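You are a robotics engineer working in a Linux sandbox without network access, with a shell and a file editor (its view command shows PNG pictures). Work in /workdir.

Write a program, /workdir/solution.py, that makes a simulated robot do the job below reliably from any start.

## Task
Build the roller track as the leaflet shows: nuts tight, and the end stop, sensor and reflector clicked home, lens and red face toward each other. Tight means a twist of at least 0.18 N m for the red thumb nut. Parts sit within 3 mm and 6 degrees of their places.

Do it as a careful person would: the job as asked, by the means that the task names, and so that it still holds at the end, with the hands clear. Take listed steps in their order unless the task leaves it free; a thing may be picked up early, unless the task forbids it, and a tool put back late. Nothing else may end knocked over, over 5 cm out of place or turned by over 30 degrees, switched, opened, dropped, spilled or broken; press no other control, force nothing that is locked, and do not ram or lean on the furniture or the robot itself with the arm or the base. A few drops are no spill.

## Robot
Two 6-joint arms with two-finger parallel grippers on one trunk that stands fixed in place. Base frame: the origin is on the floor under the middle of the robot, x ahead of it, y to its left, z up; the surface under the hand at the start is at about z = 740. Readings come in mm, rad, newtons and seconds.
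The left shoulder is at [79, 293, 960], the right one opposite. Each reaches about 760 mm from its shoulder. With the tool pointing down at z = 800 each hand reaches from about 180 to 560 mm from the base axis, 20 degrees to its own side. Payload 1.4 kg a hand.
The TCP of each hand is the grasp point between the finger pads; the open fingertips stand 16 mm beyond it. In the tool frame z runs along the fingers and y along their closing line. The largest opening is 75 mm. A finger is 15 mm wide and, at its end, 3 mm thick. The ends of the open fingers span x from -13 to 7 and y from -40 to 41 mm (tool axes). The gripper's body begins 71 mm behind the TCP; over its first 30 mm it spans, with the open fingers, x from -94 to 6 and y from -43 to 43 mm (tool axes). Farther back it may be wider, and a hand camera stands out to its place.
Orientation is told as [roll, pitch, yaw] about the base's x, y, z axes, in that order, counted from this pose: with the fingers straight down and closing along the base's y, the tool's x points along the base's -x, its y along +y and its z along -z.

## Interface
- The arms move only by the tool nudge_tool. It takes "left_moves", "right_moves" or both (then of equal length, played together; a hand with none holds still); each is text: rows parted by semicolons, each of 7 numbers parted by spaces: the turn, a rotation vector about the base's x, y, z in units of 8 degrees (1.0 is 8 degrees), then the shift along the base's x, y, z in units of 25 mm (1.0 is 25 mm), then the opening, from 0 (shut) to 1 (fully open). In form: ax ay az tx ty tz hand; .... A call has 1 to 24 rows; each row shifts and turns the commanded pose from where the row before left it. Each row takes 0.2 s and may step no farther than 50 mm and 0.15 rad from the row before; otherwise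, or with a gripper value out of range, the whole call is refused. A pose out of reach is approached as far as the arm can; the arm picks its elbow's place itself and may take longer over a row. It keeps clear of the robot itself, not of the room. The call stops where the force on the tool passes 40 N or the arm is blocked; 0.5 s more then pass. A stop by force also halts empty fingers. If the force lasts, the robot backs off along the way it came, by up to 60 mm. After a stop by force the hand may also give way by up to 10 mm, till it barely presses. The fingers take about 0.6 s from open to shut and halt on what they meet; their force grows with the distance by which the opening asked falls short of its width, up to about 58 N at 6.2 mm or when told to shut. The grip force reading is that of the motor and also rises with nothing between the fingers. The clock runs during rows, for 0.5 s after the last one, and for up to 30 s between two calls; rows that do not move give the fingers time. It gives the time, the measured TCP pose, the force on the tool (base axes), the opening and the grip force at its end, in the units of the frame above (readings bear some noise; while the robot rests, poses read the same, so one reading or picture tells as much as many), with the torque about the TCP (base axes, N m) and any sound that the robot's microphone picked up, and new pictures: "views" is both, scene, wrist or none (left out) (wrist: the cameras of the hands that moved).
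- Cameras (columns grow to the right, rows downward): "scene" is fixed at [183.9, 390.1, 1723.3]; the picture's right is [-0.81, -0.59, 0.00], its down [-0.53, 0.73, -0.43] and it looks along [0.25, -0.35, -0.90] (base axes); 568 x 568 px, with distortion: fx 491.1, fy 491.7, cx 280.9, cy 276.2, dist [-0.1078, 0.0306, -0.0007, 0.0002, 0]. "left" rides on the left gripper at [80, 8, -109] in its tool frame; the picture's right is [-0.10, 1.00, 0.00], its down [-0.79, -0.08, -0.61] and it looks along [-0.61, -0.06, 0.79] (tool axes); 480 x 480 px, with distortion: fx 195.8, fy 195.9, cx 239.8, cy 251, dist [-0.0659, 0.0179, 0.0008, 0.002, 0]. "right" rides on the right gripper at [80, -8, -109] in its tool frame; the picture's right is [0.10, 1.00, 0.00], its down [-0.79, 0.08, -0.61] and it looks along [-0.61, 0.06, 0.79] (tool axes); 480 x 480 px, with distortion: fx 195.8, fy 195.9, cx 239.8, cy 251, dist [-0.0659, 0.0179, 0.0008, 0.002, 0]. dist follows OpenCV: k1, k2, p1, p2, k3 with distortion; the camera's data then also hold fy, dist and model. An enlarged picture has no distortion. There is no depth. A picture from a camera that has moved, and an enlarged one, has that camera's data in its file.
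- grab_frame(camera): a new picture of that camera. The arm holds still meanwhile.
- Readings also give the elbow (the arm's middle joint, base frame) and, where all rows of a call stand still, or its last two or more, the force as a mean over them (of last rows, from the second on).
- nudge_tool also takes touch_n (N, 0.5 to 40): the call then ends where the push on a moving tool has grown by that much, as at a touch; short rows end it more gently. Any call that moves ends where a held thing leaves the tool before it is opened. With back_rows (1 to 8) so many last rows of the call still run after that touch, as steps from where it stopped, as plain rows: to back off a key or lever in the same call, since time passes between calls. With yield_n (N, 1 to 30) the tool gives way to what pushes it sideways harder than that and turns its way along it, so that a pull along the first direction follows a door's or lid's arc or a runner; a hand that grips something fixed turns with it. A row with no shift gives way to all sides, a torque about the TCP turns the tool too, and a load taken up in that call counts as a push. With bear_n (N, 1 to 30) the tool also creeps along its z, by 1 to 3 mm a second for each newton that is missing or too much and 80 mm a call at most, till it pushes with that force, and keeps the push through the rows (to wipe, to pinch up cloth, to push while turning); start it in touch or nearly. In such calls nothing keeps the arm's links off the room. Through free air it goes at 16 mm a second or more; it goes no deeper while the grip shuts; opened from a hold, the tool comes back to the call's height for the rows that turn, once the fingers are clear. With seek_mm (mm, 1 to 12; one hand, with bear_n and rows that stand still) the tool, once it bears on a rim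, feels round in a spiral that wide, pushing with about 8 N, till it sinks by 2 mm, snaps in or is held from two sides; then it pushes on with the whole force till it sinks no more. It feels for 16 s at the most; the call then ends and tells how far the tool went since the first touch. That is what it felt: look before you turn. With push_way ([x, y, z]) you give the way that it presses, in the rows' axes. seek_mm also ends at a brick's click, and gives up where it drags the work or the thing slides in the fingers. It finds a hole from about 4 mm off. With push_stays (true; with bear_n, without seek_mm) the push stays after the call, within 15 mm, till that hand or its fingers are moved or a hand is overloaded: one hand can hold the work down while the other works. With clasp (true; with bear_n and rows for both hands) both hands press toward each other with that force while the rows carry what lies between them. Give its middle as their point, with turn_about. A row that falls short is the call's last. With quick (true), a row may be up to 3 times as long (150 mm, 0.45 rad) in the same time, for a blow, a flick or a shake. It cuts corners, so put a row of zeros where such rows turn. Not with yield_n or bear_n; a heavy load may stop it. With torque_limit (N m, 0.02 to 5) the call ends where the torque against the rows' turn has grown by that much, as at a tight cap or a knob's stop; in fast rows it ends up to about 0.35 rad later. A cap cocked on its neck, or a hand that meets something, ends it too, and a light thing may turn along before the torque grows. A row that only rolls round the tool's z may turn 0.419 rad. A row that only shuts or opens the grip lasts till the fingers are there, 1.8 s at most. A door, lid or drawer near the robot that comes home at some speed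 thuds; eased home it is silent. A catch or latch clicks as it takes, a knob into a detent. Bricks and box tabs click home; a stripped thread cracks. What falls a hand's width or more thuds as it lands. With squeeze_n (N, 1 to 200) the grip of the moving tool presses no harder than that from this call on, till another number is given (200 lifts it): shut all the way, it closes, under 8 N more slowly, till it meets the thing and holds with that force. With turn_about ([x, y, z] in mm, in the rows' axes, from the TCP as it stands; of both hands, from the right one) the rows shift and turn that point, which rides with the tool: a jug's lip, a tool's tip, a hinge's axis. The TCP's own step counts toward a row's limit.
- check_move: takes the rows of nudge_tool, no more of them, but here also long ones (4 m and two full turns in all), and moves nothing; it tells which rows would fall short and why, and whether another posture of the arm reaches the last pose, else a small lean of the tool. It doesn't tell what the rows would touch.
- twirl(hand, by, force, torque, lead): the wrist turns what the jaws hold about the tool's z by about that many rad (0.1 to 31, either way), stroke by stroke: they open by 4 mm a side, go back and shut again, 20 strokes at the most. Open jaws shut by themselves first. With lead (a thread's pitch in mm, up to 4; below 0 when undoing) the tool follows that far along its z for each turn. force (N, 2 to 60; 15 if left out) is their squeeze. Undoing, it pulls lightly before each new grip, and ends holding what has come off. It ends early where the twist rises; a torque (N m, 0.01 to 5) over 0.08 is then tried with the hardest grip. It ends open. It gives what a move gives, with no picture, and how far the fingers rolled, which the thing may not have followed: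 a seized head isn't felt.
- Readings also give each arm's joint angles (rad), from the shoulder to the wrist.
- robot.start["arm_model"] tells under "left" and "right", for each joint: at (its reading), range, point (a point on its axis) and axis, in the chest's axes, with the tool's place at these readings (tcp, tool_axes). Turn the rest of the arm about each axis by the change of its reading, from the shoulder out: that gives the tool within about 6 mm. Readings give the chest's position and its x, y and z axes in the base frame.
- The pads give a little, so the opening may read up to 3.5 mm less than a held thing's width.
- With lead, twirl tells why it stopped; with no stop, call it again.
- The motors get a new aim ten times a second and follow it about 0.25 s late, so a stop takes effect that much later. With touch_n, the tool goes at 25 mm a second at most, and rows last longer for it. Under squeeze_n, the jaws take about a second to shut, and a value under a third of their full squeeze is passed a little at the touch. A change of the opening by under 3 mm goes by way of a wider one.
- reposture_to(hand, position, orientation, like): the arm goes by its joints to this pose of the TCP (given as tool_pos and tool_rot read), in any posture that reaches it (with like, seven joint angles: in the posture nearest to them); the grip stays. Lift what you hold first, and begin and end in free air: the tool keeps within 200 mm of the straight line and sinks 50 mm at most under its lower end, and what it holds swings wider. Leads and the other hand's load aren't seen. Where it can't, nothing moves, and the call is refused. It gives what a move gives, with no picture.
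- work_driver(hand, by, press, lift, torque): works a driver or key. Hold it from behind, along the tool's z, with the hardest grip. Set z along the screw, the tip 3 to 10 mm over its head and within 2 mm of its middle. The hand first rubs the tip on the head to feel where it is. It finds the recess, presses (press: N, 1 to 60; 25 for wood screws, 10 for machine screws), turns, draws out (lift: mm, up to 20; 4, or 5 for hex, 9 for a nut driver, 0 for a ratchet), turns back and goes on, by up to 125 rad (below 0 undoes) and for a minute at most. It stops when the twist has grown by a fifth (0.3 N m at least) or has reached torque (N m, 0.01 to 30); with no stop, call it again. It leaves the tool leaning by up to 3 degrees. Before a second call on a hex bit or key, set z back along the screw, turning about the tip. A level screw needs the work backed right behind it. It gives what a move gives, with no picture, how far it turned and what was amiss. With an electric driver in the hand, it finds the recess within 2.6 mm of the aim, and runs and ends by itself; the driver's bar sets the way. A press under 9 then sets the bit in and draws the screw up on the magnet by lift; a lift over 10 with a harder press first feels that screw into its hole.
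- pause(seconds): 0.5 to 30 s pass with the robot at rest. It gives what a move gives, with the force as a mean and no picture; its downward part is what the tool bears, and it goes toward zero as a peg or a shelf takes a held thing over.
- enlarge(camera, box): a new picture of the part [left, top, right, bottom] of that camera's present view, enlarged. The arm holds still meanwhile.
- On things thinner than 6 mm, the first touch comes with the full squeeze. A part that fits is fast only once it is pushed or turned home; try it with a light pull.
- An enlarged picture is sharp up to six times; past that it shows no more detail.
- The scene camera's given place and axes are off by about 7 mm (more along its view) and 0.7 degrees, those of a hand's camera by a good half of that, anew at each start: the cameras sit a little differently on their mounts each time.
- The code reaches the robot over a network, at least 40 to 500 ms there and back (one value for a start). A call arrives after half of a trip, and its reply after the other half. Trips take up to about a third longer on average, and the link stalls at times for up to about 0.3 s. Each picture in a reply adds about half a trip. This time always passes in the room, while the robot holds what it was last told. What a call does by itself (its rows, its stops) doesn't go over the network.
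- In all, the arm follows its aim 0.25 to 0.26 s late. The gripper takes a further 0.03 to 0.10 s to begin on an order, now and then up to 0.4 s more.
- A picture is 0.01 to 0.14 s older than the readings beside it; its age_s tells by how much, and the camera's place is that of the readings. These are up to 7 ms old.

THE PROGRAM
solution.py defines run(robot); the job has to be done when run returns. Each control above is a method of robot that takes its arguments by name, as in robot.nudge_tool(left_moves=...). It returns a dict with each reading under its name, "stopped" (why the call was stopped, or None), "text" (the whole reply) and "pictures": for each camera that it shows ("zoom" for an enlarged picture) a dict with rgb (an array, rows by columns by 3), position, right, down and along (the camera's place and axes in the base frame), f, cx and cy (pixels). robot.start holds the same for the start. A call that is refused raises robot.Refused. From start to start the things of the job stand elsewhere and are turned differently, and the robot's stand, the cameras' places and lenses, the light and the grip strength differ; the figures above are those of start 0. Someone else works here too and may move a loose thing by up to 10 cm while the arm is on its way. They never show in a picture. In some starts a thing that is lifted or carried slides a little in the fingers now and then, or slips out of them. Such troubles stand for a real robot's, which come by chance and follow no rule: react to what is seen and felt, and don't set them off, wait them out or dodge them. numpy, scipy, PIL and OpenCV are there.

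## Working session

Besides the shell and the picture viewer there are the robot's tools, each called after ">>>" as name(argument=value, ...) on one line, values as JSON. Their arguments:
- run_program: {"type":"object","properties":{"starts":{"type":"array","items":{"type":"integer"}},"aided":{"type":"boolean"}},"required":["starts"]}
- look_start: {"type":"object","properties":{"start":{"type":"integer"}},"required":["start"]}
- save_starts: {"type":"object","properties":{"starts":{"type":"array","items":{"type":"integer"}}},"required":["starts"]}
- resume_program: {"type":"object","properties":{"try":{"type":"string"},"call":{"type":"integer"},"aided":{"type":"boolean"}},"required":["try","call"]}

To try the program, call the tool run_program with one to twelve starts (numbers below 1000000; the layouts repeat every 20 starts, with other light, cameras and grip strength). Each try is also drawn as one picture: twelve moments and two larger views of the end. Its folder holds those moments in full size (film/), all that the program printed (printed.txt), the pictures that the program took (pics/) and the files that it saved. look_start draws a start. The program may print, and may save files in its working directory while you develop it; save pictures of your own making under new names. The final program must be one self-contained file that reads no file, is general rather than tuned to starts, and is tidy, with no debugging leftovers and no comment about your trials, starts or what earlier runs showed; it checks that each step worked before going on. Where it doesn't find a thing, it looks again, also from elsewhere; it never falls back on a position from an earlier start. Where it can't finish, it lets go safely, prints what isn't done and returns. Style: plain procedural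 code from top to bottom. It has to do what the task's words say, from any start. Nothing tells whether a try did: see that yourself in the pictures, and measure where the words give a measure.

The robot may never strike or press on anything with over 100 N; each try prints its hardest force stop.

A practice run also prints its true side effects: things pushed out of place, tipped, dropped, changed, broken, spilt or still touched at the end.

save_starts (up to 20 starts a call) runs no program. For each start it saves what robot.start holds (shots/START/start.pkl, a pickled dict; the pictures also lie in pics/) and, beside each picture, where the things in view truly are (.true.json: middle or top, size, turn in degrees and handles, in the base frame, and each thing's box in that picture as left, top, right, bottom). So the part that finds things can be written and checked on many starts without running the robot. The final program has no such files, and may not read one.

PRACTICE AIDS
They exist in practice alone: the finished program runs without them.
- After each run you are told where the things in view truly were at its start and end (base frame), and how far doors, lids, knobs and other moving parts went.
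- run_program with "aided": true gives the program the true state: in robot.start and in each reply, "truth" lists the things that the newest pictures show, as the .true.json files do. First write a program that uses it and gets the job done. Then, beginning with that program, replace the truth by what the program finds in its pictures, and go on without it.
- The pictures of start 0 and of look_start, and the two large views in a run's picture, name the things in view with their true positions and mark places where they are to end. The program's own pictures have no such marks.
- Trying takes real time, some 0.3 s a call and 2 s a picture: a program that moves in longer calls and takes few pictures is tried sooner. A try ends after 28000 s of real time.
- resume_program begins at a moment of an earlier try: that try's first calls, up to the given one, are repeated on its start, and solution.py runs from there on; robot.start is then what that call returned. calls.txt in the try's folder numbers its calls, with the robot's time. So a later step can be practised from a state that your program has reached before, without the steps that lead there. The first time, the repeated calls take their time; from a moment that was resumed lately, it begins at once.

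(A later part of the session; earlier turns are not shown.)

```bash
cd /workdir && cat src/a_head.py src/b_kin.py src/c_models.py
```

```text
"""Builds the roller track that the leaflet shows, with two soft arms and their hand cameras.

Lengths are in mm and poses are 4 x 4 matrices in the base frame.  Parts are measured by fitting
edge models to pictures; every fit also refines a model of the arms' errors.
"""
import re
from functools import lru_cache
from itertools import product

import cv2
import numpy as np
from scipy.linalg import eigh
from scipy.spatial import ConvexHull
from scipy.spatial.transform import Rotation

TABLE = 740.0
HANDS = ('left', 'right')
SIDE = {'left': 1, 'right': -1}
UP = np.array([0.0, 0.0, 1.0])


# ---------------------------------------------------------------- geometry

def shift(x=0.0, y=0.0, z=0.0):
    T = np.eye(4)
    T[:3, 3] = x, y, z
    return T


def spin(axis, angle):
    T = np.eye(4)
    j, k = (axis + 1) % 3, (axis + 2) % 3
    T[j, j] = T[k, k] = np.cos(angle)
    T[k, j] = np.sin(angle)
    T[j, k] = -T[k, j]
    return T


def rot_x(degrees):
    return spin(0, np.radians(degrees))


def rot_y(degrees):
    return spin(1, np.radians(degrees))


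def rot_z(degrees):
    return spin(2, np.radians(degrees))


def inverse(T):
    out = np.eye(4)
    out[:3, :3] = T[:3, :3].T
    out[:3, 3] = -T[:3, :3].T @ T[:3, 3]
    return out


def apply(T, points):
    return np.asarray(points, float) @ T[:3, :3].T + T[:3, 3]


def nudged(T, d):
    """T shifted by d[:3] and turned about its own origin by d[3:], both in the outer axes."""
    out = np.eye(4)
    out[:3, :3] = cv2.Rodrigues(np.array(d[3:6], float))[0] @ T[:3, :3]
    out[:3, 3] = T[:3, 3] + d[:3]
    return out


def gap(A, B):
    """The d with nudged(B, d) == A."""
    return np.r_[A[:3, 3] - B[:3, 3], Rotation.from_matrix(A[:3, :3] @ B[:3, :3].T).as_rotvec()]


def unit(v):
    return v / np.maximum(np.linalg.norm(v, axis=-1, keepdims=True), 1e-9)


def yaw_of(T):
    return np.degrees(np.arctan2(T[1, 0], T[0, 0]))


def wrap(degrees, period=360.0):
    return (degrees + period / 2) % period - period / 2


def on_table(x, y, yaw=0.0):
    return shift(x, y, TABLE) @ rot_z(yaw)


# ---------------------------------------------------------------- arm kinematics

JOINT_LOW = np.array([-2.583, -1.536, 0.26, -1.536, 0.035, -2.059])
JOINT_HIGH = np.array([3.019, 2.059, 3.054, 1.536, 3.107, 2.059])
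TOOL_DOWN = rot_y(180)


def chain(hand, q):
    """The tool's pose, and a point on each joint's axis with that axis."""
    s = -SIDE[hand]
    links = ((shift(60, 300 * SIDE[hand], 960), 2, s, 0), (shift(20, 0, 0), 1, 1, 0), (shift(0, 0, 264), 1, 1, 0),
             (shift(-60, 0, 245), 1, 1, 0), (shift(0, 0, 74), 0, s, np.pi / 2), (np.eye(4), 2, s, 0))
    T, points, axes = np.eye(4), [], []
    for (link, axis, sign, zero), angle in zip(links, q):
        T = T @ link @ spin(axis, sign * (angle - zero))
        points.append(T[:3, 3])
        axes.append(sign * T[:3, axis])
    return T @ shift(44, 0, 166.3), np.array(points), np.array(axes)


def forward(hand, q):
    return chain(hand, q)[0]


def jacobian(hand, q):
    T, points, axes = chain(hand, q)
    return T, np.vstack([np.cross(axes, T[:3, 3] - points).T, axes.T])


def joints_for(hand, T):
    """Joint angles for a tool pose or a stack of them; the arm is stretched toward one out of reach."""
    s = -SIDE[hand]
    x, y, z, place = (T[..., :3, k] for k in range(4))
    wrist = place - 44 * x - 166.3 * z - (60, 300 * SIDE[hand], 960)
    heading = np.arctan2(wrist[..., 1], wrist[..., 0])
    cos, sin = np.cos(heading), np.sin(heading)
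    pitch = np.arctan2(cos * z[..., 0] + sin * z[..., 1], -z[..., 2])
    yaw = np.arcsin(np.clip(cos * z[..., 1] - sin * z[..., 0], -1, 1))
    unrolled = -np.stack([np.cos(pitch) * cos, np.cos(pitch) * sin, np.sin(pitch)], -1)
    roll = np.arctan2(-(unrolled * y).sum(-1), (unrolled * x).sum(-1))
    out, up = np.hypot(wrist[..., 0], wrist[..., 1]) - 20 - 74 * np.sin(pitch), wrist[..., 2] + 74 * np.cos(pitch)
    fore, bent = np.hypot(60, 245), np.arctan2(60, 245)
    elbow = np.arccos(np.clip((out ** 2 + up ** 2 - 264 ** 2 - fore ** 2) / (2 * 264 * fore), -1, 1))
    shoulder = np.arctan2(out, up) - np.arctan2(fore * np.sin(elbow), 264 + fore * np.cos(elbow))
    return np.stack([s * heading, shoulder, elbow + bent, np.pi - pitch - shoulder - elbow - bent, np.pi / 2 - s * yaw, s * roll], -1)


# ---------------------------------------------------------------- models of the things

MARK, GREEN, GREY, BLACK, BLUE, YELLOW, RED, ORANGE, WOOD, NOTHING, HAND = range(11)


def new_model():
    return {'solids': [], 'points': np.zeros((0, 3)), 'tangents': np.zeros((0, 3)), 'tubes': [], 'colours': set()}


def add_line(model, a, b, margin=0.7):
    a, b = np.array(a, float), np.array(b, float)
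    length = np.linalg.norm(b - a)
    along = np.linspace(margin, length - margin, max(int(length - 2 * margin) + 1, 1))
    model['points'] = np.vstack([model['points'], a + along[:, None] * (b - a) / length])
    model['tangents'] = np.vstack([model['tangents'], np.tile((b - a) / length, (len(along), 1))])


def add_ring(model, centre, axis, radius):
    u = unit(np.cross(axis, [0.3, 0.5, 0.8]))
    v = np.cross(axis, u)
    angle = np.linspace(0, 2 * np.pi, int(max(24, 6 * radius)), endpoint=False)[:, None]
    model['points'] = np.vstack([model['points'], centre + radius * (np.cos(angle) * u + np.sin(angle) * v)])
    model['tangents'] = np.vstack([model['tangents'], np.cos(angle) * v - np.sin(angle) * u])


def add_hull(model, corners, colour, side_colour=None):
    corners = np.array(corners, float)
    planes = np.unique(np.round(ConvexHull(corners).equations, 5), axis=0)
    colours = np.where(np.abs(planes[:, 2]) < 0.5, side_colour or colour, colour)
    centre = corners.mean(0)
    model['colours'].add(colour)
    model['solids'].append({'planes': planes, 'colours': colours, 'centre': centre, 'corners': corners,
                            'reach': np.linalg.norm(corners - centre, axis=1).max()})


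def add_box(model, xs, ys, zs, colour, edges='all', side_colour=None):
    add_hull(model, [(x, y, z) for x in xs for y in ys for z in zs], colour, side_colour)
    ring = [(xs[0], ys[0]), (xs[1], ys[0]), (xs[1], ys[1]), (xs[0], ys[1])]
    for a, b in zip(ring, ring[1:] + ring[:1]):
        if edges:
            add_line(model, (*a, zs[1]), (*b, zs[1]))
        if edges == 'all':
            add_line(model, (*a, zs[0]), (*b, zs[0]))
            add_line(model, (*a, zs[0]), (*a, zs[1]))


def add_tube(model, a, b, radius, colour, rings=(0, 1), sides=True):
    a, b = np.array(a, float), np.array(b, float)
    axis, half = unit(b - a), np.linalg.norm(b - a) / 2
    model['colours'].add(colour)
    model['solids'].append({'axis': axis, 'half': half, 'radius': radius, 'colour': colour, 'centre': (a + b) / 2,
                            'reach': np.hypot(half, radius)})
    for end in rings:
        add_ring(model, (a, b)[end], axis, radius)
    if sides:
        model['tubes'].append((a, b, radius))


def both(half, middle=0.0):
    return middle - half, middle + half


def add_hole(model, x, z, radius):
    add_tube(model, (x, 0, z - 1), (x, 0, z + 0.05), radius, MARK, rings=(1,), sides=False)


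# In the plate's frame x runs toward the end stop and y away from the label; z starts at the table.
PLATE_TOP, STUD_TOP, SOCKET_TOP = 12.0, 70.0, 24.5
RAIL_HEIGHT, STRIP_HEIGHT, NUT_HEIGHT = 34.0, 12.0, 15.0
STUD_X, STUD_Y = 125.0, 62.0
NOTCHES = 32.0 * np.arange(-3, 4)
CRADLE_NOTCHES = 36.0 * np.arange(-3, 4)
SOCKET_X, SOCKET_Y, SLOT_X = 64.0, 94.0, 156.0


def plate_model():
    model = new_model()
    add_box(model, both(169.6), both(107.5), (0, PLATE_TOP), GREY, edges='top', side_colour=GREEN)
    add_box(model, (-110.2, 9.8), (-100.7, -82.8), (PLATE_TOP, PLATE_TOP + 0.1), MARK, edges='top')
    add_box(model, both(8.75, SLOT_X), both(29.55), (PLATE_TOP, SOCKET_TOP), BLACK)
    for side in (-1, 1):
        add_box(model, both(10.7, SOCKET_X), both(10.7, side * SOCKET_Y), (PLATE_TOP, SOCKET_TOP), BLACK)
        for x in both(STUD_X):
            add_tube(model, (x, side * STUD_Y, PLATE_TOP), (x, side * STUD_Y, STUD_TOP - 0.7), 2.8, GREY)
    return model


def rail_model():
    model, top = new_model(), RAIL_HEIGHT
    add_box(model, both(140), both(8), (0, 25), BLUE, edges=None)
    ends = [[(-140, 0), (-140, top)]]
    for x in NOTCHES:
        ends += [[(x - 5, top), (x - 3.1, top - 2.3), (x - 3.1, 25)], [(x + 3.1, 25), (x + 3.1, top - 2.3), (x + 5, top)]]
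    ends.append([(140, top), (140, 0)])
    for start, end in zip(ends[::2], ends[1::2]):
        add_hull(model, [(x, y, z) for x, z in start + end for y in both(8)], BLUE)
    profile = sum(ends, [])
    for (x, z), (next_x, next_z) in zip(profile, profile[1:] + profile[:1]):
        add_line(model, (x, -8, z), (x, 8, z))
        for y in both(8):
            add_line(model, (x, y, z), (next_x, y, next_z))
    for x in both(STUD_X):
        add_hole(model, x, top, 3.6)
    return model


def strip_model():
    model = new_model()
    add_box(model, both(140), both(8), (0, STRIP_HEIGHT), YELLOW)
    for x in both(STUD_X):
        add_hole(model, x, STRIP_HEIGHT, 3.7)
    return model


def roller_model(colour):
    model = new_model()
    add_tube(model, (-51.7, 0, 0), (51.7, 0, 0), 9, colour, sides=colour != GREY)    # steel mirrors what is beside it
    for side in (-1, 1):
        add_tube(model, (side * 51.7, 0, 0), (side * 67, 0, 0), 2.5, GREY, rings=(1,))
    return model


def nut_model():
    model = new_model()
    add_tube(model, (0, 0, 4), (0, 0, NUT_HEIGHT), 12.7, RED)
    add_hole(model, 0, NUT_HEIGHT, 3.2)
    return model


def stop_model():
    model = new_model()
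    add_box(model, both(25), both(4), (0, 60), BLACK)
    return model


def sensor_model():
    """The lens looks along +x, and so points the black triangle on top."""
    model = new_model()
    add_box(model, both(5.5), both(5.5), (0, 51), BLACK)
    add_box(model, (-12, 10), both(9.6), (51, 77.5), YELLOW)
    add_tube(model, (10, 0, 64), (12, 0, 64), 4.5, MARK, rings=(1,), sides=False)
    add_hull(model, [(x, y, z) for x, y in ((6, 0), (-8, -5.5), (-8, 5.5)) for z in (77, 77.6)], BLACK)
    return model


def reflector_model():
    """The red face looks along +x."""
    model = new_model()
    add_box(model, both(5.5), both(5.5), (0, 51), BLACK)
    add_box(model, (-4.7, 5.3), both(11.4), (51, 80), BLACK)
    add_box(model, (5.3, 6), both(10.4), (52, 79.3), RED)
    return model


def cradle_model():
    model = new_model()
    add_box(model, both(128), both(62), (0, 4), WOOD, edges=None)
    cuts = np.r_[-128, np.add.outer(CRADLE_NOTCHES, both(3.6)).ravel(), 128]
    for ys in ((-62, -56), (56, 62)):
        add_box(model, both(128), ys, (4, 17.5), WOOD, edges=None)
        for xs in zip(cuts[::2], cuts[1::2]):
            add_box(model, xs, ys, (17.5, 23.3), WOOD, edges='top')
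    return model


def holder_model():
    model = new_model()
    add_box(model, both(95), both(35), (0, 6), WOOD, edges='top', side_colour=GREEN)
    for xs, ys in ((both(9, 65), both(30)), (both(11, -5), both(11)), (both(11, -70), both(11))):
        add_box(model, xs, ys, (6, 14.4), WOOD, edges='top')
    return model


def table_model(outline):
    model = new_model()
    add_hull(model, [(x, y, z) for x, y in outline for z in (-30, 0)], GREEN)
    return model


@lru_cache(maxsize=32)
def finger_model(opening):
    """The true outline of both fingers, in the tool's frame."""
    model = new_model()
    cuts = ((16, 5.7, -5.3, 0, 2.73), (0, 6.4, -19, 0, 5.03), (-12.6, 7.1, -28.9, 0.5, 6.77), (-45, 7.1, -54.4, 1.5, 20.2))
    for side in (-1, 1):
        rings = [[(x, side * (opening / 2 + y), z) for x, y in ((front, inner), (front, outer), (back, inner), (back, inner + 2))]
                 for z, front, back, inner, outer in cuts]
        for low, high in zip(rings, rings[1:]):
            add_hull(model, low + high, BLACK)
            for a, b in zip(low[:3], high):
                add_line(model, a, b, 0.27)
        for b in rings[0][1:3]:
            add_line(model, rings[0][0], b, 0.27)
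    return model


@lru_cache(maxsize=32)
def gripper_model(opening):
    """All of the hand that can run into things."""
    model = new_model()
    model.update(solids=list(finger_model(opening)['solids']), points=finger_model(opening)['points'])
    for side in (-1, 1):
        add_box(model, (-72, 7), sorted((side * opening / 2, side * (opening / 2 + 20))), (-71, -45), BLACK)
    add_box(model, (-94, 7), both(46), (-101, -71), BLACK)
    add_box(model, (-80, 70), both(30), (-190, -101), BLACK)
    add_box(model, both(15, 80), both(22), both(15, -109), BLACK)
    return model


@lru_cache(maxsize=32)
def hand_model(opening):
    """A generous outline of the hand, which tells what it hides."""
    model = new_model()
    for side in (-1, 1):
        corners = ((8, -1.5, 18.5), (8, 5, 18.5), (-8, -1.5, 18.5), (-8, 5, 18.5), (9, -1.5, -71), (9, 27, -50),
                   (9, 27, -71), (-80, -1.5, -71), (-80, 12, -71))
        add_hull(model, [(x, side * (opening / 2 + y), z) for x, y, z in corners], HAND)
    add_box(model, (-96, 10), both(56), (-105, -60), HAND, edges=None)
    add_tube(model, (-44, 0, -105), (-44, 0, -200), 36, HAND, rings=(), sides=False)
    return model
```

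```bash
cd /workdir && cat src/d_vision.py
```

```text
# ---------------------------------------------------------------- pictures

SWELL = 0.3    # by so many pixels blur may make a thing look fatter or thinner


def ramp(x, low, high):
    return np.clip((x - low) / (high - low), 0, 1)


def log_colours(rgb):
    """Greenness, warmth and brightness of each pixel."""
    r, g, b = np.moveaxis(np.log(rgb.astype(np.float32) + 5), -1, 0)
    return g - (r + b) / 2, r - b, (r + g + b) / 3


def colour_cast(picture):
    """The camera's cast, told by the green table that fills much of the picture."""
    green, warm, light = log_colours(cv2.blur(picture['rgb'], (5, 5)))
    table = (green > 0.125) & (green < 0.45) & (np.abs(warm) < 0.5) & (light > 3.9)
    for _ in range(3):
        middle = np.median(green[table]), np.median(warm[table])
        table = (np.abs(green - middle[0]) < 0.06) & (np.abs(warm - middle[1]) < 0.1) & (light > 3.9)
    return middle[0] - 0.195, middle[1] + 0.09


def make_view(picture, cast):
    """A picture with its lens data and a soft map for each colour of the kit."""
    rgb = picture['rgb'].astype(np.float32)
    green, warm, light = log_colours(cv2.GaussianBlur(rgb, (0, 0), 0.8))
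    green, warm = green - cast[0], warm - cast[1]
    maps = np.zeros((HAND + 1,) + green.shape, np.float32)
    maps[GREEN] = ramp(green, 0.06, 0.15) * ramp(warm, -0.75, -0.4) * ramp(warm, 0.6, 0.3)
    table = (maps[GREEN] > 0.9) & (light > 3.8)
    light = light - (np.percentile(light[table], 70) if table.sum() > 3000 else 4.6)
    dull = ramp(np.abs(warm), 0.6, 0.35) * ramp(green, -0.25, -0.15)
    maps[BLACK] = ramp(light, -0.45, -0.9) * dull * ramp(green, 0.22, 0.12)
    maps[GREEN] *= 1 - maps[BLACK]
    maps[BLUE] = ramp(warm, -0.35, -0.9)
    strong = ramp(warm, 0.45, 1.0)
    hue = green / np.maximum(warm, 0.3)
    maps[YELLOW] = strong * ramp(hue, 0.14, 0.26)
    maps[RED] = ramp(warm, 0.3, 0.8) * ramp(hue, -0.08, -0.22)
    maps[ORANGE] = strong * ramp(hue, 0.26, 0.14) * ramp(hue, -0.22, -0.08) * ramp(warm, 0.7, 1.1)
    maps[WOOD] = ramp(warm, 0.12, 0.25) * ramp(warm, 1.0, 0.7) * ramp(np.abs(green - 0.03), 0.16, 0.08)
    maps[GREY] = ramp(np.abs(green), 0.15, 0.06) * ramp(np.abs(warm), 0.35, 0.2) * ramp(light, -0.9, -0.45)
    return {'rgb': rgb, 'maps': maps, 'light': light, 'f': np.array([picture['f'], picture.get('fy', picture['f'])]),
            'centre': np.array([picture['cx'], picture['cy']]), 'dist': np.array(picture.get('dist', np.zeros(5)), float),
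            'size': np.array(green.shape[::-1])}


def distort(xy, dist):
    k1, k2, p1, p2, k3 = dist
    x, y = xy[..., 0], xy[..., 1]
    r2 = x * x + y * y
    gain = 1 + r2 * (k1 + r2 * (k2 + r2 * k3))
    return np.stack([x * gain + 2 * p1 * x * y + p2 * (r2 + 2 * x * x), y * gain + p1 * (r2 + 2 * y * y) + 2 * p2 * x * y], -1)


def project(view, points):
    """Pixels of points that are given in the camera's frame."""
    xy = np.clip(points[..., :2] / np.maximum(points[..., 2:], 1e-3), -3, 3)
    return distort(xy, view['dist']) * view['f'] + view['centre']


def rays(view, pixels):
    seen = (np.asarray(pixels, float) - view['centre']) / view['f']
    xy = seen.copy()
    for _ in range(12 if view['dist'].any() else 0):
        xy = xy + 0.9 * (seen - distort(xy, view['dist']))
    return unit(np.concatenate([xy, np.ones(xy.shape[:-1] + (1,))], -1))


def inside(view, pixels, margin=3):
    return np.all((pixels > margin) & (pixels < view['size'] - 1 - margin), axis=-1)


def lookup(image, pixels):
    pixels = pixels.astype(np.float32)
    return cv2.remap(image, pixels[..., 0], pixels[..., 1], cv2.INTER_LINEAR, borderMode=cv2.BORDER_REPLICATE)


def cast_rays(directions, bodies):
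    """What rays from the camera hit first: distance, colour, surface normal and body number.

    bodies are pairs of a model and its pose in the camera's frame."""
    count = len(directions)
    depth, colour = np.full(count, 1e6), np.full(count, NOTHING)
    normal, owner = np.zeros((count, 3)), np.full(count, -1)
    for number, (model, T) in enumerate(bodies):
        origin, local = inverse(T)[:3, 3], directions @ T[:3, :3]
        for solid in model['solids']:
            to_centre = solid['centre'] - origin
            along = local @ to_centre
            near = np.nonzero((to_centre @ to_centre - along ** 2 < solid['reach'] ** 2) & (along > -solid['reach']))[0]
            if not len(near):
                continue
            d = local[near]
            if 'planes' in solid:
                n, offset = solid['planes'][:, :3], solid['planes'][:, 3]
                slope = d @ n.T
                t = -(n @ origin + offset) / np.where(np.abs(slope) < 1e-9, 1e-9, slope)
                entries = np.where(slope < 0, t, -1e9)
                face = entries.argmax(1)
                enter, leave = entries.max(1), np.where(slope >= 0, t, 1e9).min(1)
                faces, shades = n[face], solid['colours'][face]
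            else:
                axis = solid['axis']
                slope, height = d @ axis, to_centre @ axis
                slope = np.where(np.abs(slope) < 1e-9, 1e-9, slope)
                flat, centre = d - slope[:, None] * axis, to_centre - height * axis
                a, b = np.maximum((flat ** 2).sum(1), 1e-12), flat @ centre
                root = b * b - a * (centre @ centre - solid['radius'] ** 2)
                width = np.sqrt(np.maximum(root, 0)) / a
                cap, wall = height / slope - solid['half'] / np.abs(slope), b / a - width
                enter = np.maximum(cap, wall)
                leave = np.where(root > 0, np.minimum(height / slope + solid['half'] / np.abs(slope), b / a + width), -1)
                faces = np.where((cap > wall)[:, None], -np.sign(slope)[:, None] * axis, unit(flat * wall[:, None] - centre))
                shades = np.full(len(d), solid['colour'])
            hit = (enter < leave) & (enter > 0) & (enter < depth[near])
            rows = near[hit]
            depth[rows], colour[rows], owner[rows] = enter[hit], shades[hit], number
            normal[rows] = faces[hit] @ T[:3, :3].T
    return depth, colour, normal, owner


def edge_samples(view, model, T, others, spacing):
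    """Points on those edges of the model that the camera sees, with the colour on either side and the side that is outside."""
    points, tangents = [model['points']], [model['tangents']]
    eye = inverse(T)[:3, 3]
    for a, b, radius in model['tubes']:
        axis, length = unit(b - a), np.linalg.norm(b - a)
        out = eye - a - ((eye - a) @ axis) * axis
        lean = radius / max(np.linalg.norm(out), radius)
        along = np.arange(0.7, length - 0.5)[:, None]
        for sign in (1, -1):
            points.append(a + along * axis + radius * (lean * unit(out) + sign * np.sqrt(1 - lean ** 2) * np.cross(axis, unit(out))))
            tangents.append(np.tile(axis, (len(along), 1)))
    points, tangents = np.vstack(points), np.vstack(tangents)
    seen = apply(T, points)
    pixels = project(view, seen)
    step = project(view, apply(T, points + 0.1 * tangents)) - pixels
    length = np.where((seen[:, 2] > 10) & inside(view, pixels, 5), 10 * np.linalg.norm(step, axis=1), 0)
    keep = np.nonzero(np.diff(np.floor(np.cumsum(np.minimum(length, spacing)) / spacing), prepend=0) > 0)[0]
    points, tangents, seen, pixels = points[keep], tangents[keep], seen[keep], pixels[keep]
    across = unit(step[keep])[:, ::-1] * [-1, 1]
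    probes = pixels + np.array([-2.5, -0.3, 0.3, 2.5])[:, None, None] * across
    depth, colour, normal, owner = cast_rays(rays(view, probes).reshape(-1, 3), [(model, T)] + others)
    depth, colour, owner = (a.reshape(4, -1) for a in (depth, colour, owner))
    normal = normal.reshape(4, -1, 3)
    distance = np.linalg.norm(seen, axis=1)
    slack = 1.5 + 4 * distance / view['f'][0]
    clear = (depth[1:3].min(0) > distance - slack) & (depth[1:3].max(0) > distance - 0.5 * slack) & (owner[1:3] == 0).any(0)
    clear &= (colour[0] == colour[1]) & (colour[2] == colour[3]) & (colour != HAND).all(0)
    flat = ((normal[0] * normal[1]).sum(1) > 0.5) & ((normal[2] * normal[3]).sum(1) > 0.5)
    crease = flat & (((normal[1] * normal[2]).sum(1) < 0.8) | (np.abs(depth[1] - depth[2]) > 2 * slack))
    good = clear & ((colour[1] != colour[2]) | (crease & (colour[1] != GREEN) & (colour[1] != BLACK)))
    colour = np.where(np.isin(colour[1:3], (MARK, NOTHING)).any(0), MARK, colour[1:3])
    outside = (owner[1] == 0).astype(float) - (owner[2] == 0)
    return points[good], tangents[good], colour[0][good], colour[1][good], outside[good]


def colour_steps(view, places, before, after):
    """How much each place has of the colour before an edge rather than the colour after it."""
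    value = np.zeros(places.shape[:2], np.float32)
    for colours, sign in ((before, 1), (after, -1)):
        for colour in np.unique(colours):
            rows = colours == colour
            value[rows] += sign * lookup(view['maps'][colour], places[rows])
    return value


def find_edges(view, pixels, across, before, after, reach):
    """For each sample the offset (pixels) to the matching edge of the picture, and a weight."""
    span = int(reach) + 5
    offsets = np.arange(-span, span + 0.1, 0.5)
    places = pixels[:, None] + offsets[None, :, None] * across[:, None]
    sideways = 1.2 * across[:, None, ::-1] * [1, -1]
    profile = sum(lookup(view['rgb'], places + k * sideways) for k in (-1, 0, 1)) / 3
    value = colour_steps(view, places, before, after)
    step = sum(np.roll(value, k, 1) - np.roll(value, -k, 1) for k in (2, 4, 6)) / 3
    contrast = np.linalg.norm(np.roll(profile, -3, 1) - np.roll(profile, 3, 1), axis=2)
    same = before == after
    step = np.minimum(step, 1.2) * ramp(contrast, 3, 15) + 0.15 * ramp(contrast, 0, 150) * (step > 0.3)
    step[same] = 0.6 * contrast[same] / (contrast[same] + 12) if reach <= 3 else 0
    step = np.where(np.abs(offsets) <= reach, step * (1 - 0.35 * (offsets / reach) ** 2), 0)
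    best, rows = step.argmax(1), np.arange(len(pixels))
    strength = step[rows, best]
    for _ in range(2):
        window = np.clip(best[:, None] + np.arange(-5, 6), 0, len(offsets) - 1)
        local = profile[rows[:, None], window] ** 2.6    # blur is even in linear light
        slope = (np.diff(local, axis=1) * unit(local[:, -1] - local[:, 0])[:, None]).sum(2)
        slope = np.maximum(slope - 0.3 * slope.max(1, keepdims=True), 0) + 1e-6
        found = offsets[best] + (slope * np.arange(-2.25, 2.3, 0.5)).sum(1) / slope.sum(1)
        best = np.clip(np.round((found + span) * 2).astype(int), 0, len(offsets) - 1)
    return found, ramp(strength, 0.2, 0.6) * np.where(same, 0.5, 1) * inside(view, pixels + found[:, None] * across)


def edge_rows(view, T, points, tangents):
    """Pixels and normals of edge samples, and how a nudge of the body moves each along its normal."""
    seen = apply(T, points)
    pixels = project(view, seen)
    slopes = np.stack([project(view, seen + 0.01 * axis) - pixels for axis in np.eye(3)], -1) / 0.01
    across = unit(np.einsum('nij,nj->ni', slopes, tangents @ T[:3, :3].T))[:, ::-1] * [-1, 1]
    linear = np.einsum('ni,nij->nj', across, slopes)
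    return pixels, across, np.hstack([linear, np.cross(seen - T[:3, 3], linear)])


def best_slide(view, pixels, across, before, after, reach):
    """The shift in the picture that best lays the model's outline on the colours."""
    rows = np.nonzero(before != after)[0]
    rows = rows[::max(1, len(rows) // 150)]
    stride = max(1.5, reach / 16)
    grid = np.mgrid[-16:17, -16:17].reshape(2, -1).T * stride
    grid = grid[np.linalg.norm(grid, axis=1) <= reach]
    score = 0
    for sign in (-1, 1):
        places = (pixels[rows] + sign * (1.5 + stride) * across[rows])[:, None] + grid
        score = score - sign * (colour_steps(view, places, before[rows], after[rows]) * inside(view, places, 0)).mean(0)
    return grid[np.argmax(score * (1 - 0.3 * (grid ** 2).sum(1) / reach ** 2))]


def fit_model(view, model, guess, spread, others):
    """Fits a model's pose in the camera's frame, from a guess with the covariance spread.

    Gives the pose, the information that the picture alone holds about it, the number of samples on
    the outline, the share of them that was found, and that share for the worst way of moving."""
    T, prior = guess, np.linalg.inv(spread)
    spacing = np.clip(len(model['points']) * view['f'][0] / np.linalg.norm(T[:3, 3]) / 150, 2.5, 4)
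    failed = {'pose': guess, 'information': np.zeros((6, 6)), 'count': 0, 'share': 0.0, 'support': 0.0}
    points, tangents, before, after, outside = edge_samples(view, model, T, others, spacing)
    if (before != after).sum() < 8:
        return failed
    pixels, across, J = edge_rows(view, T, points, tangents)
    doubt = 2.5 * np.sqrt(np.mean(np.einsum('ni,ij,nj->n', J, spread, J)))
    if doubt > 5:
        slide = best_slide(view, pixels, across, before, after, min(1.3 * doubt, 130))
        weight = 20 / len(J) / max(1.5, doubt / 12) ** 2
        T = nudged(T, np.linalg.solve(weight * J.T @ J + prior, weight * J.T @ (across @ slide)))
    for reach in [r for r in (24, 16, 11, 8) if r < 0.6 * doubt] + [6, 4, 3, 2.5, 2]:
        if reach not in (4, 2.5):
            points, tangents, before, after, outside = edge_samples(view, model, T, others, spacing)
        if (before != after).sum() < 8:
            return failed
        pixels, across, J = edge_rows(view, T, points, tangents)
        found, weight = find_edges(view, pixels, across, before, after, reach)
        noise = max(0.35, reach / 6)
        base = weight * min(spacing / 8, 60 / max(weight.sum(), 1)) / noise ** 2
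        miss = found
        for width in (3, 2, 1.5, 1, 1):
            w = base / (1 + (miss / (1.5 * noise * width)) ** 2) ** 2
            swell = w * outside / (w @ outside ** 2 + 1 / SWELL ** 2)
            weighed = J * w[:, None] - np.outer(swell, (w * outside) @ J)
            H = weighed.T @ J
            d = np.linalg.solve(H + prior, weighed.T @ found + prior @ gap(guess, T))
            miss = found - J @ d - outside * (swell @ (found - J @ d))
        T = nudged(T, d)
    outline = before != after
    matched = (weight > 0.3) & (np.abs(miss) < 1.2)
    told = outline | (before == MARK)
    floor = 3 * np.diag(np.repeat((J ** 2).mean(0).reshape(2, 3).sum(1), 3))
    support = eigh(J[told & matched].T @ J[told & matched] + floor, J[told].T @ J[told] + floor, eigvals_only=True)[0]
    return {'pose': T, 'information': H, 'count': int(outline.sum()), 'share': matched[outline].mean(), 'support': support}
```

```bash
cd /workdir && cat src/e_belief.py
```

```text
# ---------------------------------------------------------------- what the robot believes

# frames: for each name its parent, its pose there, its model and its six places in the covariance.
# A hand's pose follows from the joint readings, their backlash, steady offsets and a passing wobble.
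frames, arms, session = {}, {}, {}
BACKLASH = np.array([35, 10, 8, 8, 10, 12]) * 1e-4
WOBBLE = 0.0028
VIEWS_KEPT = 16
LYING = (4, 4, 0.1, 0.001, 0.001, 0.04)
SLIDING = np.array([0.7, 0.03, 1, 0.0005, 0.02, 0.0005])


def camera_mount(hand):
    return shift(80, 8 * SIDE[hand], -109) @ rot_z(5.71 * SIDE[hand]) @ rot_y(-37.7) @ rot_z(90)


def new_slot(sigmas):
    size = len(session['cov'])
    session['cov'] = np.pad(session['cov'], (0, 6))
    session['cov'][size:, size:] = np.diag(np.square(sigmas))
    return slice(size, size + 6)


def put(name, parent, pose, sigmas, model=None):
    """Enters a thing, or enters it anew, with errors of its own."""
    if name not in frames:
        frames[name] = {'slot': new_slot(sigmas), 'model': None}
    frames[name].update(parent=parent, pose=pose, model=model or frames[name]['model'])
    slot = frames[name]['slot']
    session['cov'][slot] = session['cov'][:, slot] = 0
    doubt(name, sigmas)


def doubt(name, sigmas):
    slot = arms[name]['wobble slot'] if name in HANDS else frames[name]['slot']
    session['cov'][slot, slot] += np.diag(np.square(np.broadcast_to(sigmas, 6)))


def true_joints(hand):
    arm = arms[hand]
    return arm['read'] - arm['play'] * arm['backlash'] + arm['offsets'] + arm['wobble']


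def where(name):
    if name is None:
        return np.eye(4)
    return forward(name, true_joints(name)) if name in HANDS else where(frames[name]['parent']) @ frames[name]['pose']


def relative(name, base):
    return inverse(where(base)) @ where(name)


def carried(slopes, start, end):
    """How a nudge of the pose start moves the pose end that rides on it."""
    return np.vstack([slopes[:3] + np.cross(slopes[3:].T, end[:3, 3] - start[:3, 3]).T, slopes[3:]])


def in_axes(T):
    return np.kron(np.eye(2), T[:3, :3])


def slopes_of(name):
    """How each error in the covariance nudges a frame."""
    slopes = np.zeros((6, len(session['cov'])))
    if name in HANDS:
        arm, J = arms[name], jacobian(name, true_joints(name))[1]
        slopes[:, arm['offsets slot']], slopes[:, arm['wobble slot']], slopes[:, arm['backlash slot']] = J, J, -J * arm['play']
    elif name is not None:
        parent = frames[name]['parent']
        slopes = carried(slopes_of(parent), where(parent), where(name))
        slopes[:, frames[name]['slot']] += in_axes(where(parent))
    return slopes


def relative_slopes(name, base):
    return in_axes(where(base)).T @ (slopes_of(name) - carried(slopes_of(base), where(base), where(name)))


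def sigmas_of(name, base='table'):
    slopes = relative_slopes(name, base)
    return np.sqrt(np.abs(np.diag(slopes @ session['cov'] @ slopes.T)))


def tie(name, parent, source=None):
    """Lets a frame ride on a parent, from where it (or source) is now and with the errors of that."""
    slopes, slot = relative_slopes(source or name, parent), frames[name]['slot']
    cross = slopes @ session['cov']
    own = cross @ slopes.T
    frames[name].update(pose=relative(source or name, parent), parent=parent)
    session['cov'][slot], session['cov'][:, slot] = cross, cross.T
    session['cov'][slot, slot] = own


def confine(name, pose, free):
    """Sets a frame to this pose, but for those of its six freedoms that are marked free."""
    slot = frames[name]['slot']
    frames[name]['pose'] = nudged(pose, gap(frames[name]['pose'], pose) * free)
    session['cov'][slot] *= np.array(free)[:, None]
    session['cov'][:, slot] *= free


def absorb(slopes, information, pull):
    """The Kalman step for a measurement in information form."""
    cross = session['cov'] @ slopes.T
    gain = cross @ np.linalg.inv(np.eye(6) + information @ slopes @ cross)
    change = gain @ pull
    cov = session['cov'] - gain @ information @ cross.T
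    session['cov'] = (cov + cov.T) / 2
    for frame in frames.values():
        frame['pose'] = nudged(frame['pose'], change[frame['slot']])
    for arm in arms.values():
        for error in ('offsets', 'wobble', 'backlash'):
            arm[error] = arm[error] + change[arm[error + ' slot']]


def read_joints(reply, hand):
    T = shift(*reply[hand + '_tool_pos'])
    T[:3, :3] = Rotation.from_euler('xyz', reply[hand + '_tool_rot']).as_matrix()
    return joints_for(hand, T @ TOOL_DOWN)


def take_readings(reply):
    session['clicked'] |= 'click' in reply.get('text', '').lower()
    for hand, arm in arms.items():
        step = read_joints(reply, hand) - arm['read']
        arm['read'] = arm['read'] + step
        arm['play'] = np.clip(arm['play'] + step / np.maximum(arm['backlash'], 0.001), -1, 1)
        arm['width'] = reply[hand + '_gripper_width']
        arm['force'] = np.array(reply[hand + '_wrist_force'])
        arm['twist'] = reply[hand + '_wrist_torque'][2]
        keep, slot = np.exp(-np.abs(step).sum() / 0.8), arm['wobble slot']
        arm['wobble'] = keep * arm['wobble']
        session['cov'][slot] *= keep
        session['cov'][:, slot] *= keep
        doubt(hand, np.hypot(WOBBLE * np.sqrt(1 - keep ** 2), np.clip(np.abs(step), 0.0003, 0.001)))
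    return reply


def begin(robot):
    frames.clear()
    session.update(robot=robot, cov=np.zeros((0, 0)), casts={}, views=0, fitted=[], faced=set(), clicked=False, turned={})
    put('table', None, shift(0, 0, TABLE - 1), (0, 0, 3, 0, 0, 0), table_model([(200, -900), (200, 900), (1200, -900), (1200, 900)]))
    for hand in HANDS:
        q = read_joints(robot.start, hand)
        arms[hand] = {'read': q, 'aim': q, 'opening': 75.0, 'holds': None, 'astray': False, 'loaded': False, 'weight': 0.0,
                      'way': np.zeros(6), 'sag': np.zeros(6), 'stick': STICTION, 'push': np.zeros(6),
                      'play': np.zeros(6), 'offsets': np.zeros(6), 'wobble': np.zeros(6),
                      'backlash': BACKLASH, 'backlash slot': new_slot(0.6 * BACKLASH),
                      'offsets slot': new_slot([0.015, 0.015, 0.015, 0.045, 0.045, 0.045]), 'wobble slot': new_slot([WOBBLE] * 6)}
        put(hand + ' camera', hand, camera_mount(hand), (3.5, 3.5, 3.5, 0.005, 0.005, 0.005))
    take_readings(robot.start)


# ---------------------------------------------------------------- looking

def things(kind=''):
    return [name for name, frame in frames.items() if frame['model'] and name != 'table' and name.startswith(kind)]


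def arm_bodies(hand, with_links):
    """Models and poses of the parts of an arm that can hide things."""
    bodies = [(hand_model(arms[hand]['width']), where(hand))]
    if with_links:
        links, points = new_model(), chain(hand, true_joints(hand))[1]
        for a, b in ((points[1], points[2]), (points[2], points[3]), (points[3], points[4]),
                     apply(where(hand), [(90, 0, -100), (-44, 0, -150)])):
            add_tube(links, a, b, 45, HAND, rings=(), sides=False)
        bodies.append((links, np.eye(4)))
    return bodies


def snap(hand):
    """A new view of a hand's camera; the place it was taken from becomes a frame of its own."""
    picture = session['robot'].grab_frame(camera=hand)['pictures'][hand]
    if hand not in session['casts']:
        session['casts'][hand] = colour_cast(picture)
    view = make_view(picture, session['casts'][hand])
    session['views'] += 1
    frame = f"view {session['views'] % VIEWS_KEPT}"
    put(frame, None, np.eye(4), np.zeros(6))
    tie(frame, None, hand + ' camera')
    to_camera = inverse(where(frame))
    view.update(hand=hand, frame=frame,
                bodies=[(model, to_camera @ T) for side in HANDS for model, T in arm_bodies(side, side != hand)])
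    return view


def pixels_of(view, name, points):
    """Where a view shows points of a frame; those behind the camera are left out."""
    seen = apply(relative(name, view['frame']), points)
    return project(view, seen[seen[:, 2] > 0.3 * np.linalg.norm(seen, axis=1)])


def zoom(view, name, points, margin=12):
    """An enlarged view of these points of a frame, or None if they are out of sight."""
    pixels = pixels_of(view, name, points)
    pixels = pixels[inside(view, pixels)]
    if not len(pixels):
        return None
    half = np.clip(np.ptp(pixels, axis=0).max() / 2 + margin, 40, 200)
    middle = np.clip((pixels.min(0) + pixels.max(0)) / 2, half, view['size'] - half)
    box = [int(round(v)) for v in (*(middle - half), *(middle + half))]
    picture = session['robot'].enlarge(camera=view['hand'], box=box)['pictures']['zoom']
    return {**view, **make_view(picture, session['casts'][view['hand']])}


def surroundings(view, name):
    to_camera = inverse(where(view['frame']))
    return [(frames[thing]['model'], to_camera @ where(thing)) for thing in things() + ['table'] if thing != name] + view['bodies']


def try_fit(view, name, model=None, others=None, slack=0.0):
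    """Fits a thing in a view, without believing the result yet; slack (mm) widens the search."""
    guess, slopes = relative(name, view['frame']), relative_slopes(name, view['frame'])
    pixel = np.linalg.norm(guess[:3, 3]) / view['f'][0]
    search = 2 * slopes @ session['cov'] @ slopes.T + np.diag(np.repeat([0.5 * pixel, 0.002], 3) ** 2)
    if slack:
        loose = slopes[:, frames[name]['slot']] * slack * play_of(name)
        search += loose @ loose.T
    fit = fit_model(view, model or frames[name]['model'], guess, search, surroundings(view, name) if others is None else others)
    move = gap(fit['pose'], guess)
    soften = np.linalg.inv(np.eye(6) + fit['information'] @ np.diag(np.repeat([0.05 + 0.1 * pixel, 0.0007], 3) ** 2))
    return {**fit, 'information': soften @ fit['information'], 'pull': soften @ (fit['information'] + np.linalg.inv(search)) @ move,
            'surprise': move @ np.linalg.solve(search, move), 'merit': fit['share'] + fit['support'], 'slack': slack}


def play_of(name):
    """The ways in which a thing may have shifted, for each mm."""
    return SLIDING if frames[name]['parent'] in HANDS else np.repeat([1, 0.004], 3)


def measure(view, name, blame=None, slacks=(4, 10)):
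    """Fits a thing in a view and takes the result over.  None: not in sight; False: not where expected.

    A surprise is laid on the thing, or on the frame blame."""
    fit = try_fit(view, name)
    for slack in slacks:
        if fit['count'] >= 10 and fit['merit'] < 1.45:
            wider = try_fit(view, name, slack=slack)
            fit = wider if wider['merit'] > fit['merit'] + 0.2 and wider['count'] > 0.6 * fit['count'] else fit
    note('fit', view, name, fit)
    if fit['count'] < 10:
        return None
    if fit['share'] < 0.6 or fit['support'] < 0.3:
        return False
    if fit['surprise'] > 20 or fit['slack']:
        doubt(blame or name, (fit['slack'] + np.sqrt(fit['surprise'] / 10)) * play_of(name))
    absorb(relative_slopes(name, view['frame']), fit['information'], fit['pull'])
    return True


def likeness(view, model, T):
    """How well a model at the pose T in the camera's frame explains the colours that it covers."""
    outline = project(view, apply(T, model['points']))
    low, high = np.maximum(outline.min(0), 0), np.minimum(outline.max(0), view['size'] - 1)
    pixels = np.stack(np.meshgrid(*np.linspace(low, high, 50).T), -1).reshape(-1, 2)
    colour, owner = cast_rays(rays(view, pixels), [(model, T)] + view['bodies'])[1::2]
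    x, y = np.clip(np.round(pixels), 0, view['size'] - 1).astype(int)[(owner == 0) & (colour != MARK)].T
    return view['maps'][colour[(owner == 0) & (colour != MARK)], y, x].sum() / (len(x) + 5)


def measure_fingers(view):
    """Ties the camera to the fingers that it sees."""
    hand = view['hand']
    fit = try_fit(view, hand, finger_model(arms[hand]['width']), [])
    if fit['share'] > 0.7:
        absorb(relative_slopes(hand, view['frame']), fit['information'], fit['pull'])
```

```bash
cd /workdir && cat src/f_motion.py
```

```text
# ---------------------------------------------------------------- moving

STICTION = np.array([5, 14, 10, 7, 8, 8]) * 1e-3
STIFFNESS = np.array([80, 80, 80, 10, 10, 10]) * 1e3
SCATTER = np.array([25, 40, 40, 30, 25, 30]) * 1e-4
JOINT_STEP = np.array([0.09, 0.08, 0.09, 0.12, 0.12, 0.4])
TRAVEL_HEIGHT = 125.0


class Trouble(Exception):
    """A step did not work out."""


def tool_pose(position, heading=0.0, pitch=0.0, roll=0.0):
    """Fingers down, then leaning forward by pitch, with forward turned to heading."""
    return shift(*position) @ rot_z(heading) @ rot_y(-pitch) @ rot_z(roll) @ TOOL_DOWN


def strain(hand, T):
    """How awkward a tool pose (or each of a stack) is for an arm: about 0 to 3, infinite where out of reach."""
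    q = joints_for(hand, T) - arms[hand]['offsets']
    base, elbow, yaw = q[..., 0], q[..., 2], q[..., 4]
    spare = np.minimum(q - JOINT_LOW, JOINT_HIGH - q)[..., [1, 3, 4, 5]].min(-1)
    off_trunk = T[..., 0, 3] - 190 * T[..., 0, 2] - 235 + 0.6 * np.maximum(T[..., 2, 3] - 790, 0)
    cost = 2 * ramp(elbow, 1.1, 0.45) ** 2 + ramp(elbow, 2.2, 2.8) + ramp(spare, 0.3, 0.06) + 0.3 * np.abs(yaw - np.pi / 2)
    cost = cost + ramp(base, 0.7, 1.25) + ramp(off_trunk, 35, 0)
    return np.where((elbow < 0.45) | (elbow > 2.8) | (spare < 0.06) | (np.abs(base) > 1.25) | (off_trunk < 0), np.inf, cost)


def toward_shoulder(hand, T):
    return unit(np.array([60, 300 * SIDE[hand], T[2, 3]]) - T[:3, 3])


def raised(hand, T, height):
    """The tool pose T lifted, and drawn in or leant as far as the arm's reach demands."""
    back = toward_shoulder(hand, T)
    for step in range(30):
        for lean in (0, 0.01 * step):
            pose = nudged(T, np.r_[height * UP + 5 * step * back, lean * np.cross(UP, back)])
            if strain(hand, pose) < 2.6 + 0.05 * step:
                return pose
    raise Trouble('there is no way up from here')


def line(hand, start, goal):
    """Joint angles along a straight line of the tool."""
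    d = gap(goal, start)
    count = int(np.linalg.norm(d[:3]) / 8 + np.linalg.norm(d[3:]) / 0.05) + 1
    return [joints_for(hand, nudged(start, d * k / count)) for k in range(1, count + 1)]


def paced(hand, path, speed, rate):
    """The path from the present joints on, cut into rows that the arm can follow; speed and rate are in mm and rad a row."""
    corners = np.array([true_joints(hand), *path])
    fine = np.vstack([np.linspace(a, b, int(np.abs(b - a).max() / 0.03) + 1, endpoint=False)
                      for a, b in zip(corners, corners[1:])] + [corners[-1]])
    poses = [forward(hand, q) for q in fine]
    steps = np.array([gap(b, a) for a, b in zip(poses, poses[1:])])
    slow = np.where(fine[1:, 2] < 0.9, 0.6, 1)
    cost = np.max([np.linalg.norm(steps[:, :3], axis=1) / speed, np.linalg.norm(steps[:, 3:], axis=1) / rate,
                   np.abs(np.diff(fine, axis=0) / JOINT_STEP).max(1) / slow], axis=0)
    clock = np.r_[0, np.cumsum(cost + 1e-9)]
    count = int(clock[-1]) + 1 + (clock[-1] > 0.5) + (clock[-1] > 3)
    shares = np.minimum(np.minimum(np.arange(1, count + 1) * 0.5, np.arange(count, 0, -1) * 0.4), 1)
    times = np.cumsum(shares) / shares.sum() * clock[-1]
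    return np.stack([np.interp(times, clock, fine[:, j]) for j in range(6)], 1)


def weight_lead(hand, q):
    return arms[hand]['weight'] * jacobian(hand, q)[1][2] / STIFFNESS


def aims_for(hand, rows, push):
    """The commands that take the true joints through these rows, against stiction and backlash, and build up a push."""
    arm, aims = arms[hand], []
    moved_to, aim = true_joints(hand), arm['aim'] - arm['push']
    for k, q in enumerate(rows, 1):
        moving = np.abs(q - moved_to) > 0.0006
        arm['way'] = np.where(moving, np.sign(q - moved_to), 0 if arm['loaded'] else arm['way'])
        fresh = q - arm['offsets'] - arm['wobble'] + arm['sag'] + weight_lead(hand, q)
        fresh += np.where(moving, arm['way'] * (arm['stick'] + arm['backlash']), arm['play'] * arm['backlash'])
        aim = np.where(moving | arm['loaded'], fresh, aim)
        moved_to, arm['loaded'] = np.where(moving, q, moved_to), False
        aims.append(aim + arm['push'] + (push - arm['push']) * k / len(rows))
    arm['push'] = push
    return aims


def rows_for(hand, aims, opening=None, quick=False):
    arm, rows = arms[hand], []
    opening = arm['opening'] if opening is None else opening
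    for aim in aims:
        aim = np.clip(aim, JOINT_LOW + [0, 0, 0.12, 0, 0, 0], JOINT_HIGH)
        d = gap(forward(hand, aim), forward(hand, arm['aim']))
        parts = int(max(np.linalg.norm(d[:3]) / 49, np.linalg.norm(d[3:]) / (0.44 if quick else 0.148))) + 1
        rows += [np.r_[np.degrees(d[3:]) / 8 / parts, d[:3] / 25 / parts, opening / 75]] * parts
        arm['aim'] = aim
    return rows


def lose_aim(hand):
    """The robot has shifted its command by itself; the next free move tells where to."""
    arm = arms[hand]
    arm.update(aim=arm['read'] + arm['sag'] + weight_lead(hand, arm['read']), push=np.zeros(6), astray=True)


def take_back(hand, rows):
    """These rows were not played after all."""
    T = forward(hand, arms[hand]['aim'])
    for row in rows[::-1]:
        T = nudged(T, -np.r_[25 * row[3:6], np.radians(8 * row[:3])])
    arms[hand].update(aim=joints_for(hand, T), astray=True, loaded=True)


def play(rows, **options):
    """Sends rows for one hand or both."""
    count = max(len(r) for r in rows.values())
    rows = {hand: r + [np.r_[np.zeros(6), r[-1][6]]] * (count - len(r)) for hand, r in rows.items()}
    for first in range(0, count, 24):
        texts = {hand + '_moves': ';'.join(' '.join(f'{v:.5f}' for v in row) for row in r[first:first + 24])
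                 for hand, r in rows.items()}
        try:
            reply = take_readings(session['robot'].nudge_tool(**texts, **options))
        except session['robot'].Refused as refusal:
            for hand in rows:
                take_back(hand, rows[hand][first:])
            raise Trouble(f'a move was refused: {refusal}') from None
        short = re.search(r'out of reach.*?row (\d+)', reply['text'])
        for hand in rows:
            arms[hand]['opening'] = 75 * rows[hand][0][6]
            if reply['stopped']:
                lose_aim(hand)
            elif short:
                take_back(hand, rows[hand][first + int(short[1]) - 1:])
        if short or reply['stopped']:
            raise Trouble('the arm did not get there: ' + (reply['stopped'] or short[0]))


def learn_lag(hand, before, goal):
    """Learns from an arrival in free air how far each joint stays behind its command."""
    arm = arms[hand]
    if arm['astray']:
        lose_aim(hand)
        arm.update(aim=arm['aim'] + arm['way'] * arm['stick'], astray=False)
        return
    short = np.clip(goal - true_joints(hand), -0.015, 0.015) * (np.abs(goal - before) > 0.0006)
    arm['sag'] = arm['sag'] + (0.25 + 0.4 * ramp(np.abs(goal - before).sum(), 0.1, 1)) * short
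    arm['stick'] = np.clip(arm['stick'] + 0.15 * short * arm['way'], 0.3 * STICTION, 2.5 * STICTION)


def follow(paths, speed=36, opening=None, pushes=None, rate=0.11):
    """Takes hands along joint paths.  Where they touch something, pushes gives what each joint is to lead by."""
    rows, before, quick = {}, {}, rate > 0.14
    for hand, path in paths.items():
        before[hand] = true_joints(hand)
        aims = aims_for(hand, paced(hand, path, speed, rate), pushes[hand] if pushes else np.zeros(6))
        rows[hand] = rows_for(hand, aims + aims[-1:], opening, quick)
        arms[hand]['loaded'] = bool(pushes)
    play(rows, **({'quick': True} if quick else {}))
    for hand, path in paths.items():
        note('arrive', hand, before[hand], path[-1], pushes)
        if not pushes:
            learn_lag(hand, before[hand], path[-1])


def push_for(hand, force, point=None):
    """What the joints have to lead by for the tool to push with this force at a point."""
    T, J = jacobian(hand, true_joints(hand))
    lever = np.zeros(3) if point is None else point - T[:3, 3]
    return J.T @ np.r_[force, np.cross(lever, force)] / STIFFNESS


def slide(hand, goal, speed=12, force=None, point=None):
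    follow({hand: line(hand, where(hand), goal)}, speed, pushes=None if force is None else {hand: push_for(hand, force, point)})


def settle(hand, goal, points, tolerance, upright=0.4, tries=4):
    """Brings points that ride on the tool to where the tool pose goal has them.  Tells whether they are there.

    A joint that breaks loose overshoots a little, so as few joints are moved as will do."""
    weights = np.r_[1, 1, upright, 25, 25, 25]
    for attempt in range(tries + 1):
        q = true_joints(hand)
        T, J = jacobian(hand, q)
        misses = np.array([weights * gap(goal @ shift(*point), T @ shift(*point)) for point in points])
        close = np.linalg.norm(misses, axis=1).max() < tolerance
        if close or attempt == tries:
            return close
        slopes, best = np.vstack([weights[:, None] * carried(J, T, T @ shift(*point)) for point in points]), np.inf
        for chosen in list(product((0, 1), repeat=6))[1:]:
            A = slopes * chosen
            step = np.linalg.solve(A.T @ A + 100 * np.eye(6), A.T @ misses.ravel())
            expected = np.sum((misses.ravel() - A @ step) ** 2) + np.sum((A * SCATTER) ** 2)
            if expected < best and np.abs(step) @ chosen > 0.0007:
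                best, aim = expected, q + step
        follow({hand: [aim]}, 12)


def relax(hands):
    follow({hand: [true_joints(hand)] for hand in hands}, pushes={hand: np.zeros(6) for hand in hands})


def set_fingers(openings, **options):
    play({hand: rows_for(hand, [arms[hand]['aim']] * 2, opening) for hand, opening in openings.items()}, **options)


def out_of(T, length):
    """The tool pose T drawn upward in the plane of the pads."""
    return shift(*length * unit(UP - T[2, 1] * T[:3, 1])) @ T


def at_travel_height(hand, T):
    points = [(0, 0, 18), (95, 0, -94), (95, 0, -124)]
    if arms[hand]['holds']:
        points = np.vstack([points, apply(relative(arms[hand]['holds'], hand), frames[arms[hand]['holds']]['model']['points'])])
    return raised(hand, T, max(0, TABLE + TRAVEL_HEIGHT - apply(T, points)[:, 2].min()))


def route(hand, goal):
    """A path to a tool pose: straight if that is close by, else up, across and down."""
    now = where(hand)
    d = gap(goal, now)
    if np.linalg.norm(d[:2]) < 25 and np.abs(joints_for(hand, goal) - true_joints(hand))[4:].max() < 0.25:
        return line(hand, now, goal)
    top = at_travel_height(hand, goal)
    return line(hand, now, at_travel_height(hand, now)) + [joints_for(hand, top)] + line(hand, top, goal)


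def rest_pose(hand):
    return tool_pose((300, 450 * SIDE[hand], 960), 20 * SIDE[hand], 10)


def stand_aside(hand):
    if np.linalg.norm(gap(rest_pose(hand), where(hand))[:3]) > 40:
        follow({hand: route(hand, rest_pose(hand))})


def other(hand):
    return HANDS[hand == 'left']


def travel(hand, goal, opening=None):
    stand_aside(other(hand))
    follow({hand: route(hand, goal)}, opening=opening)
```

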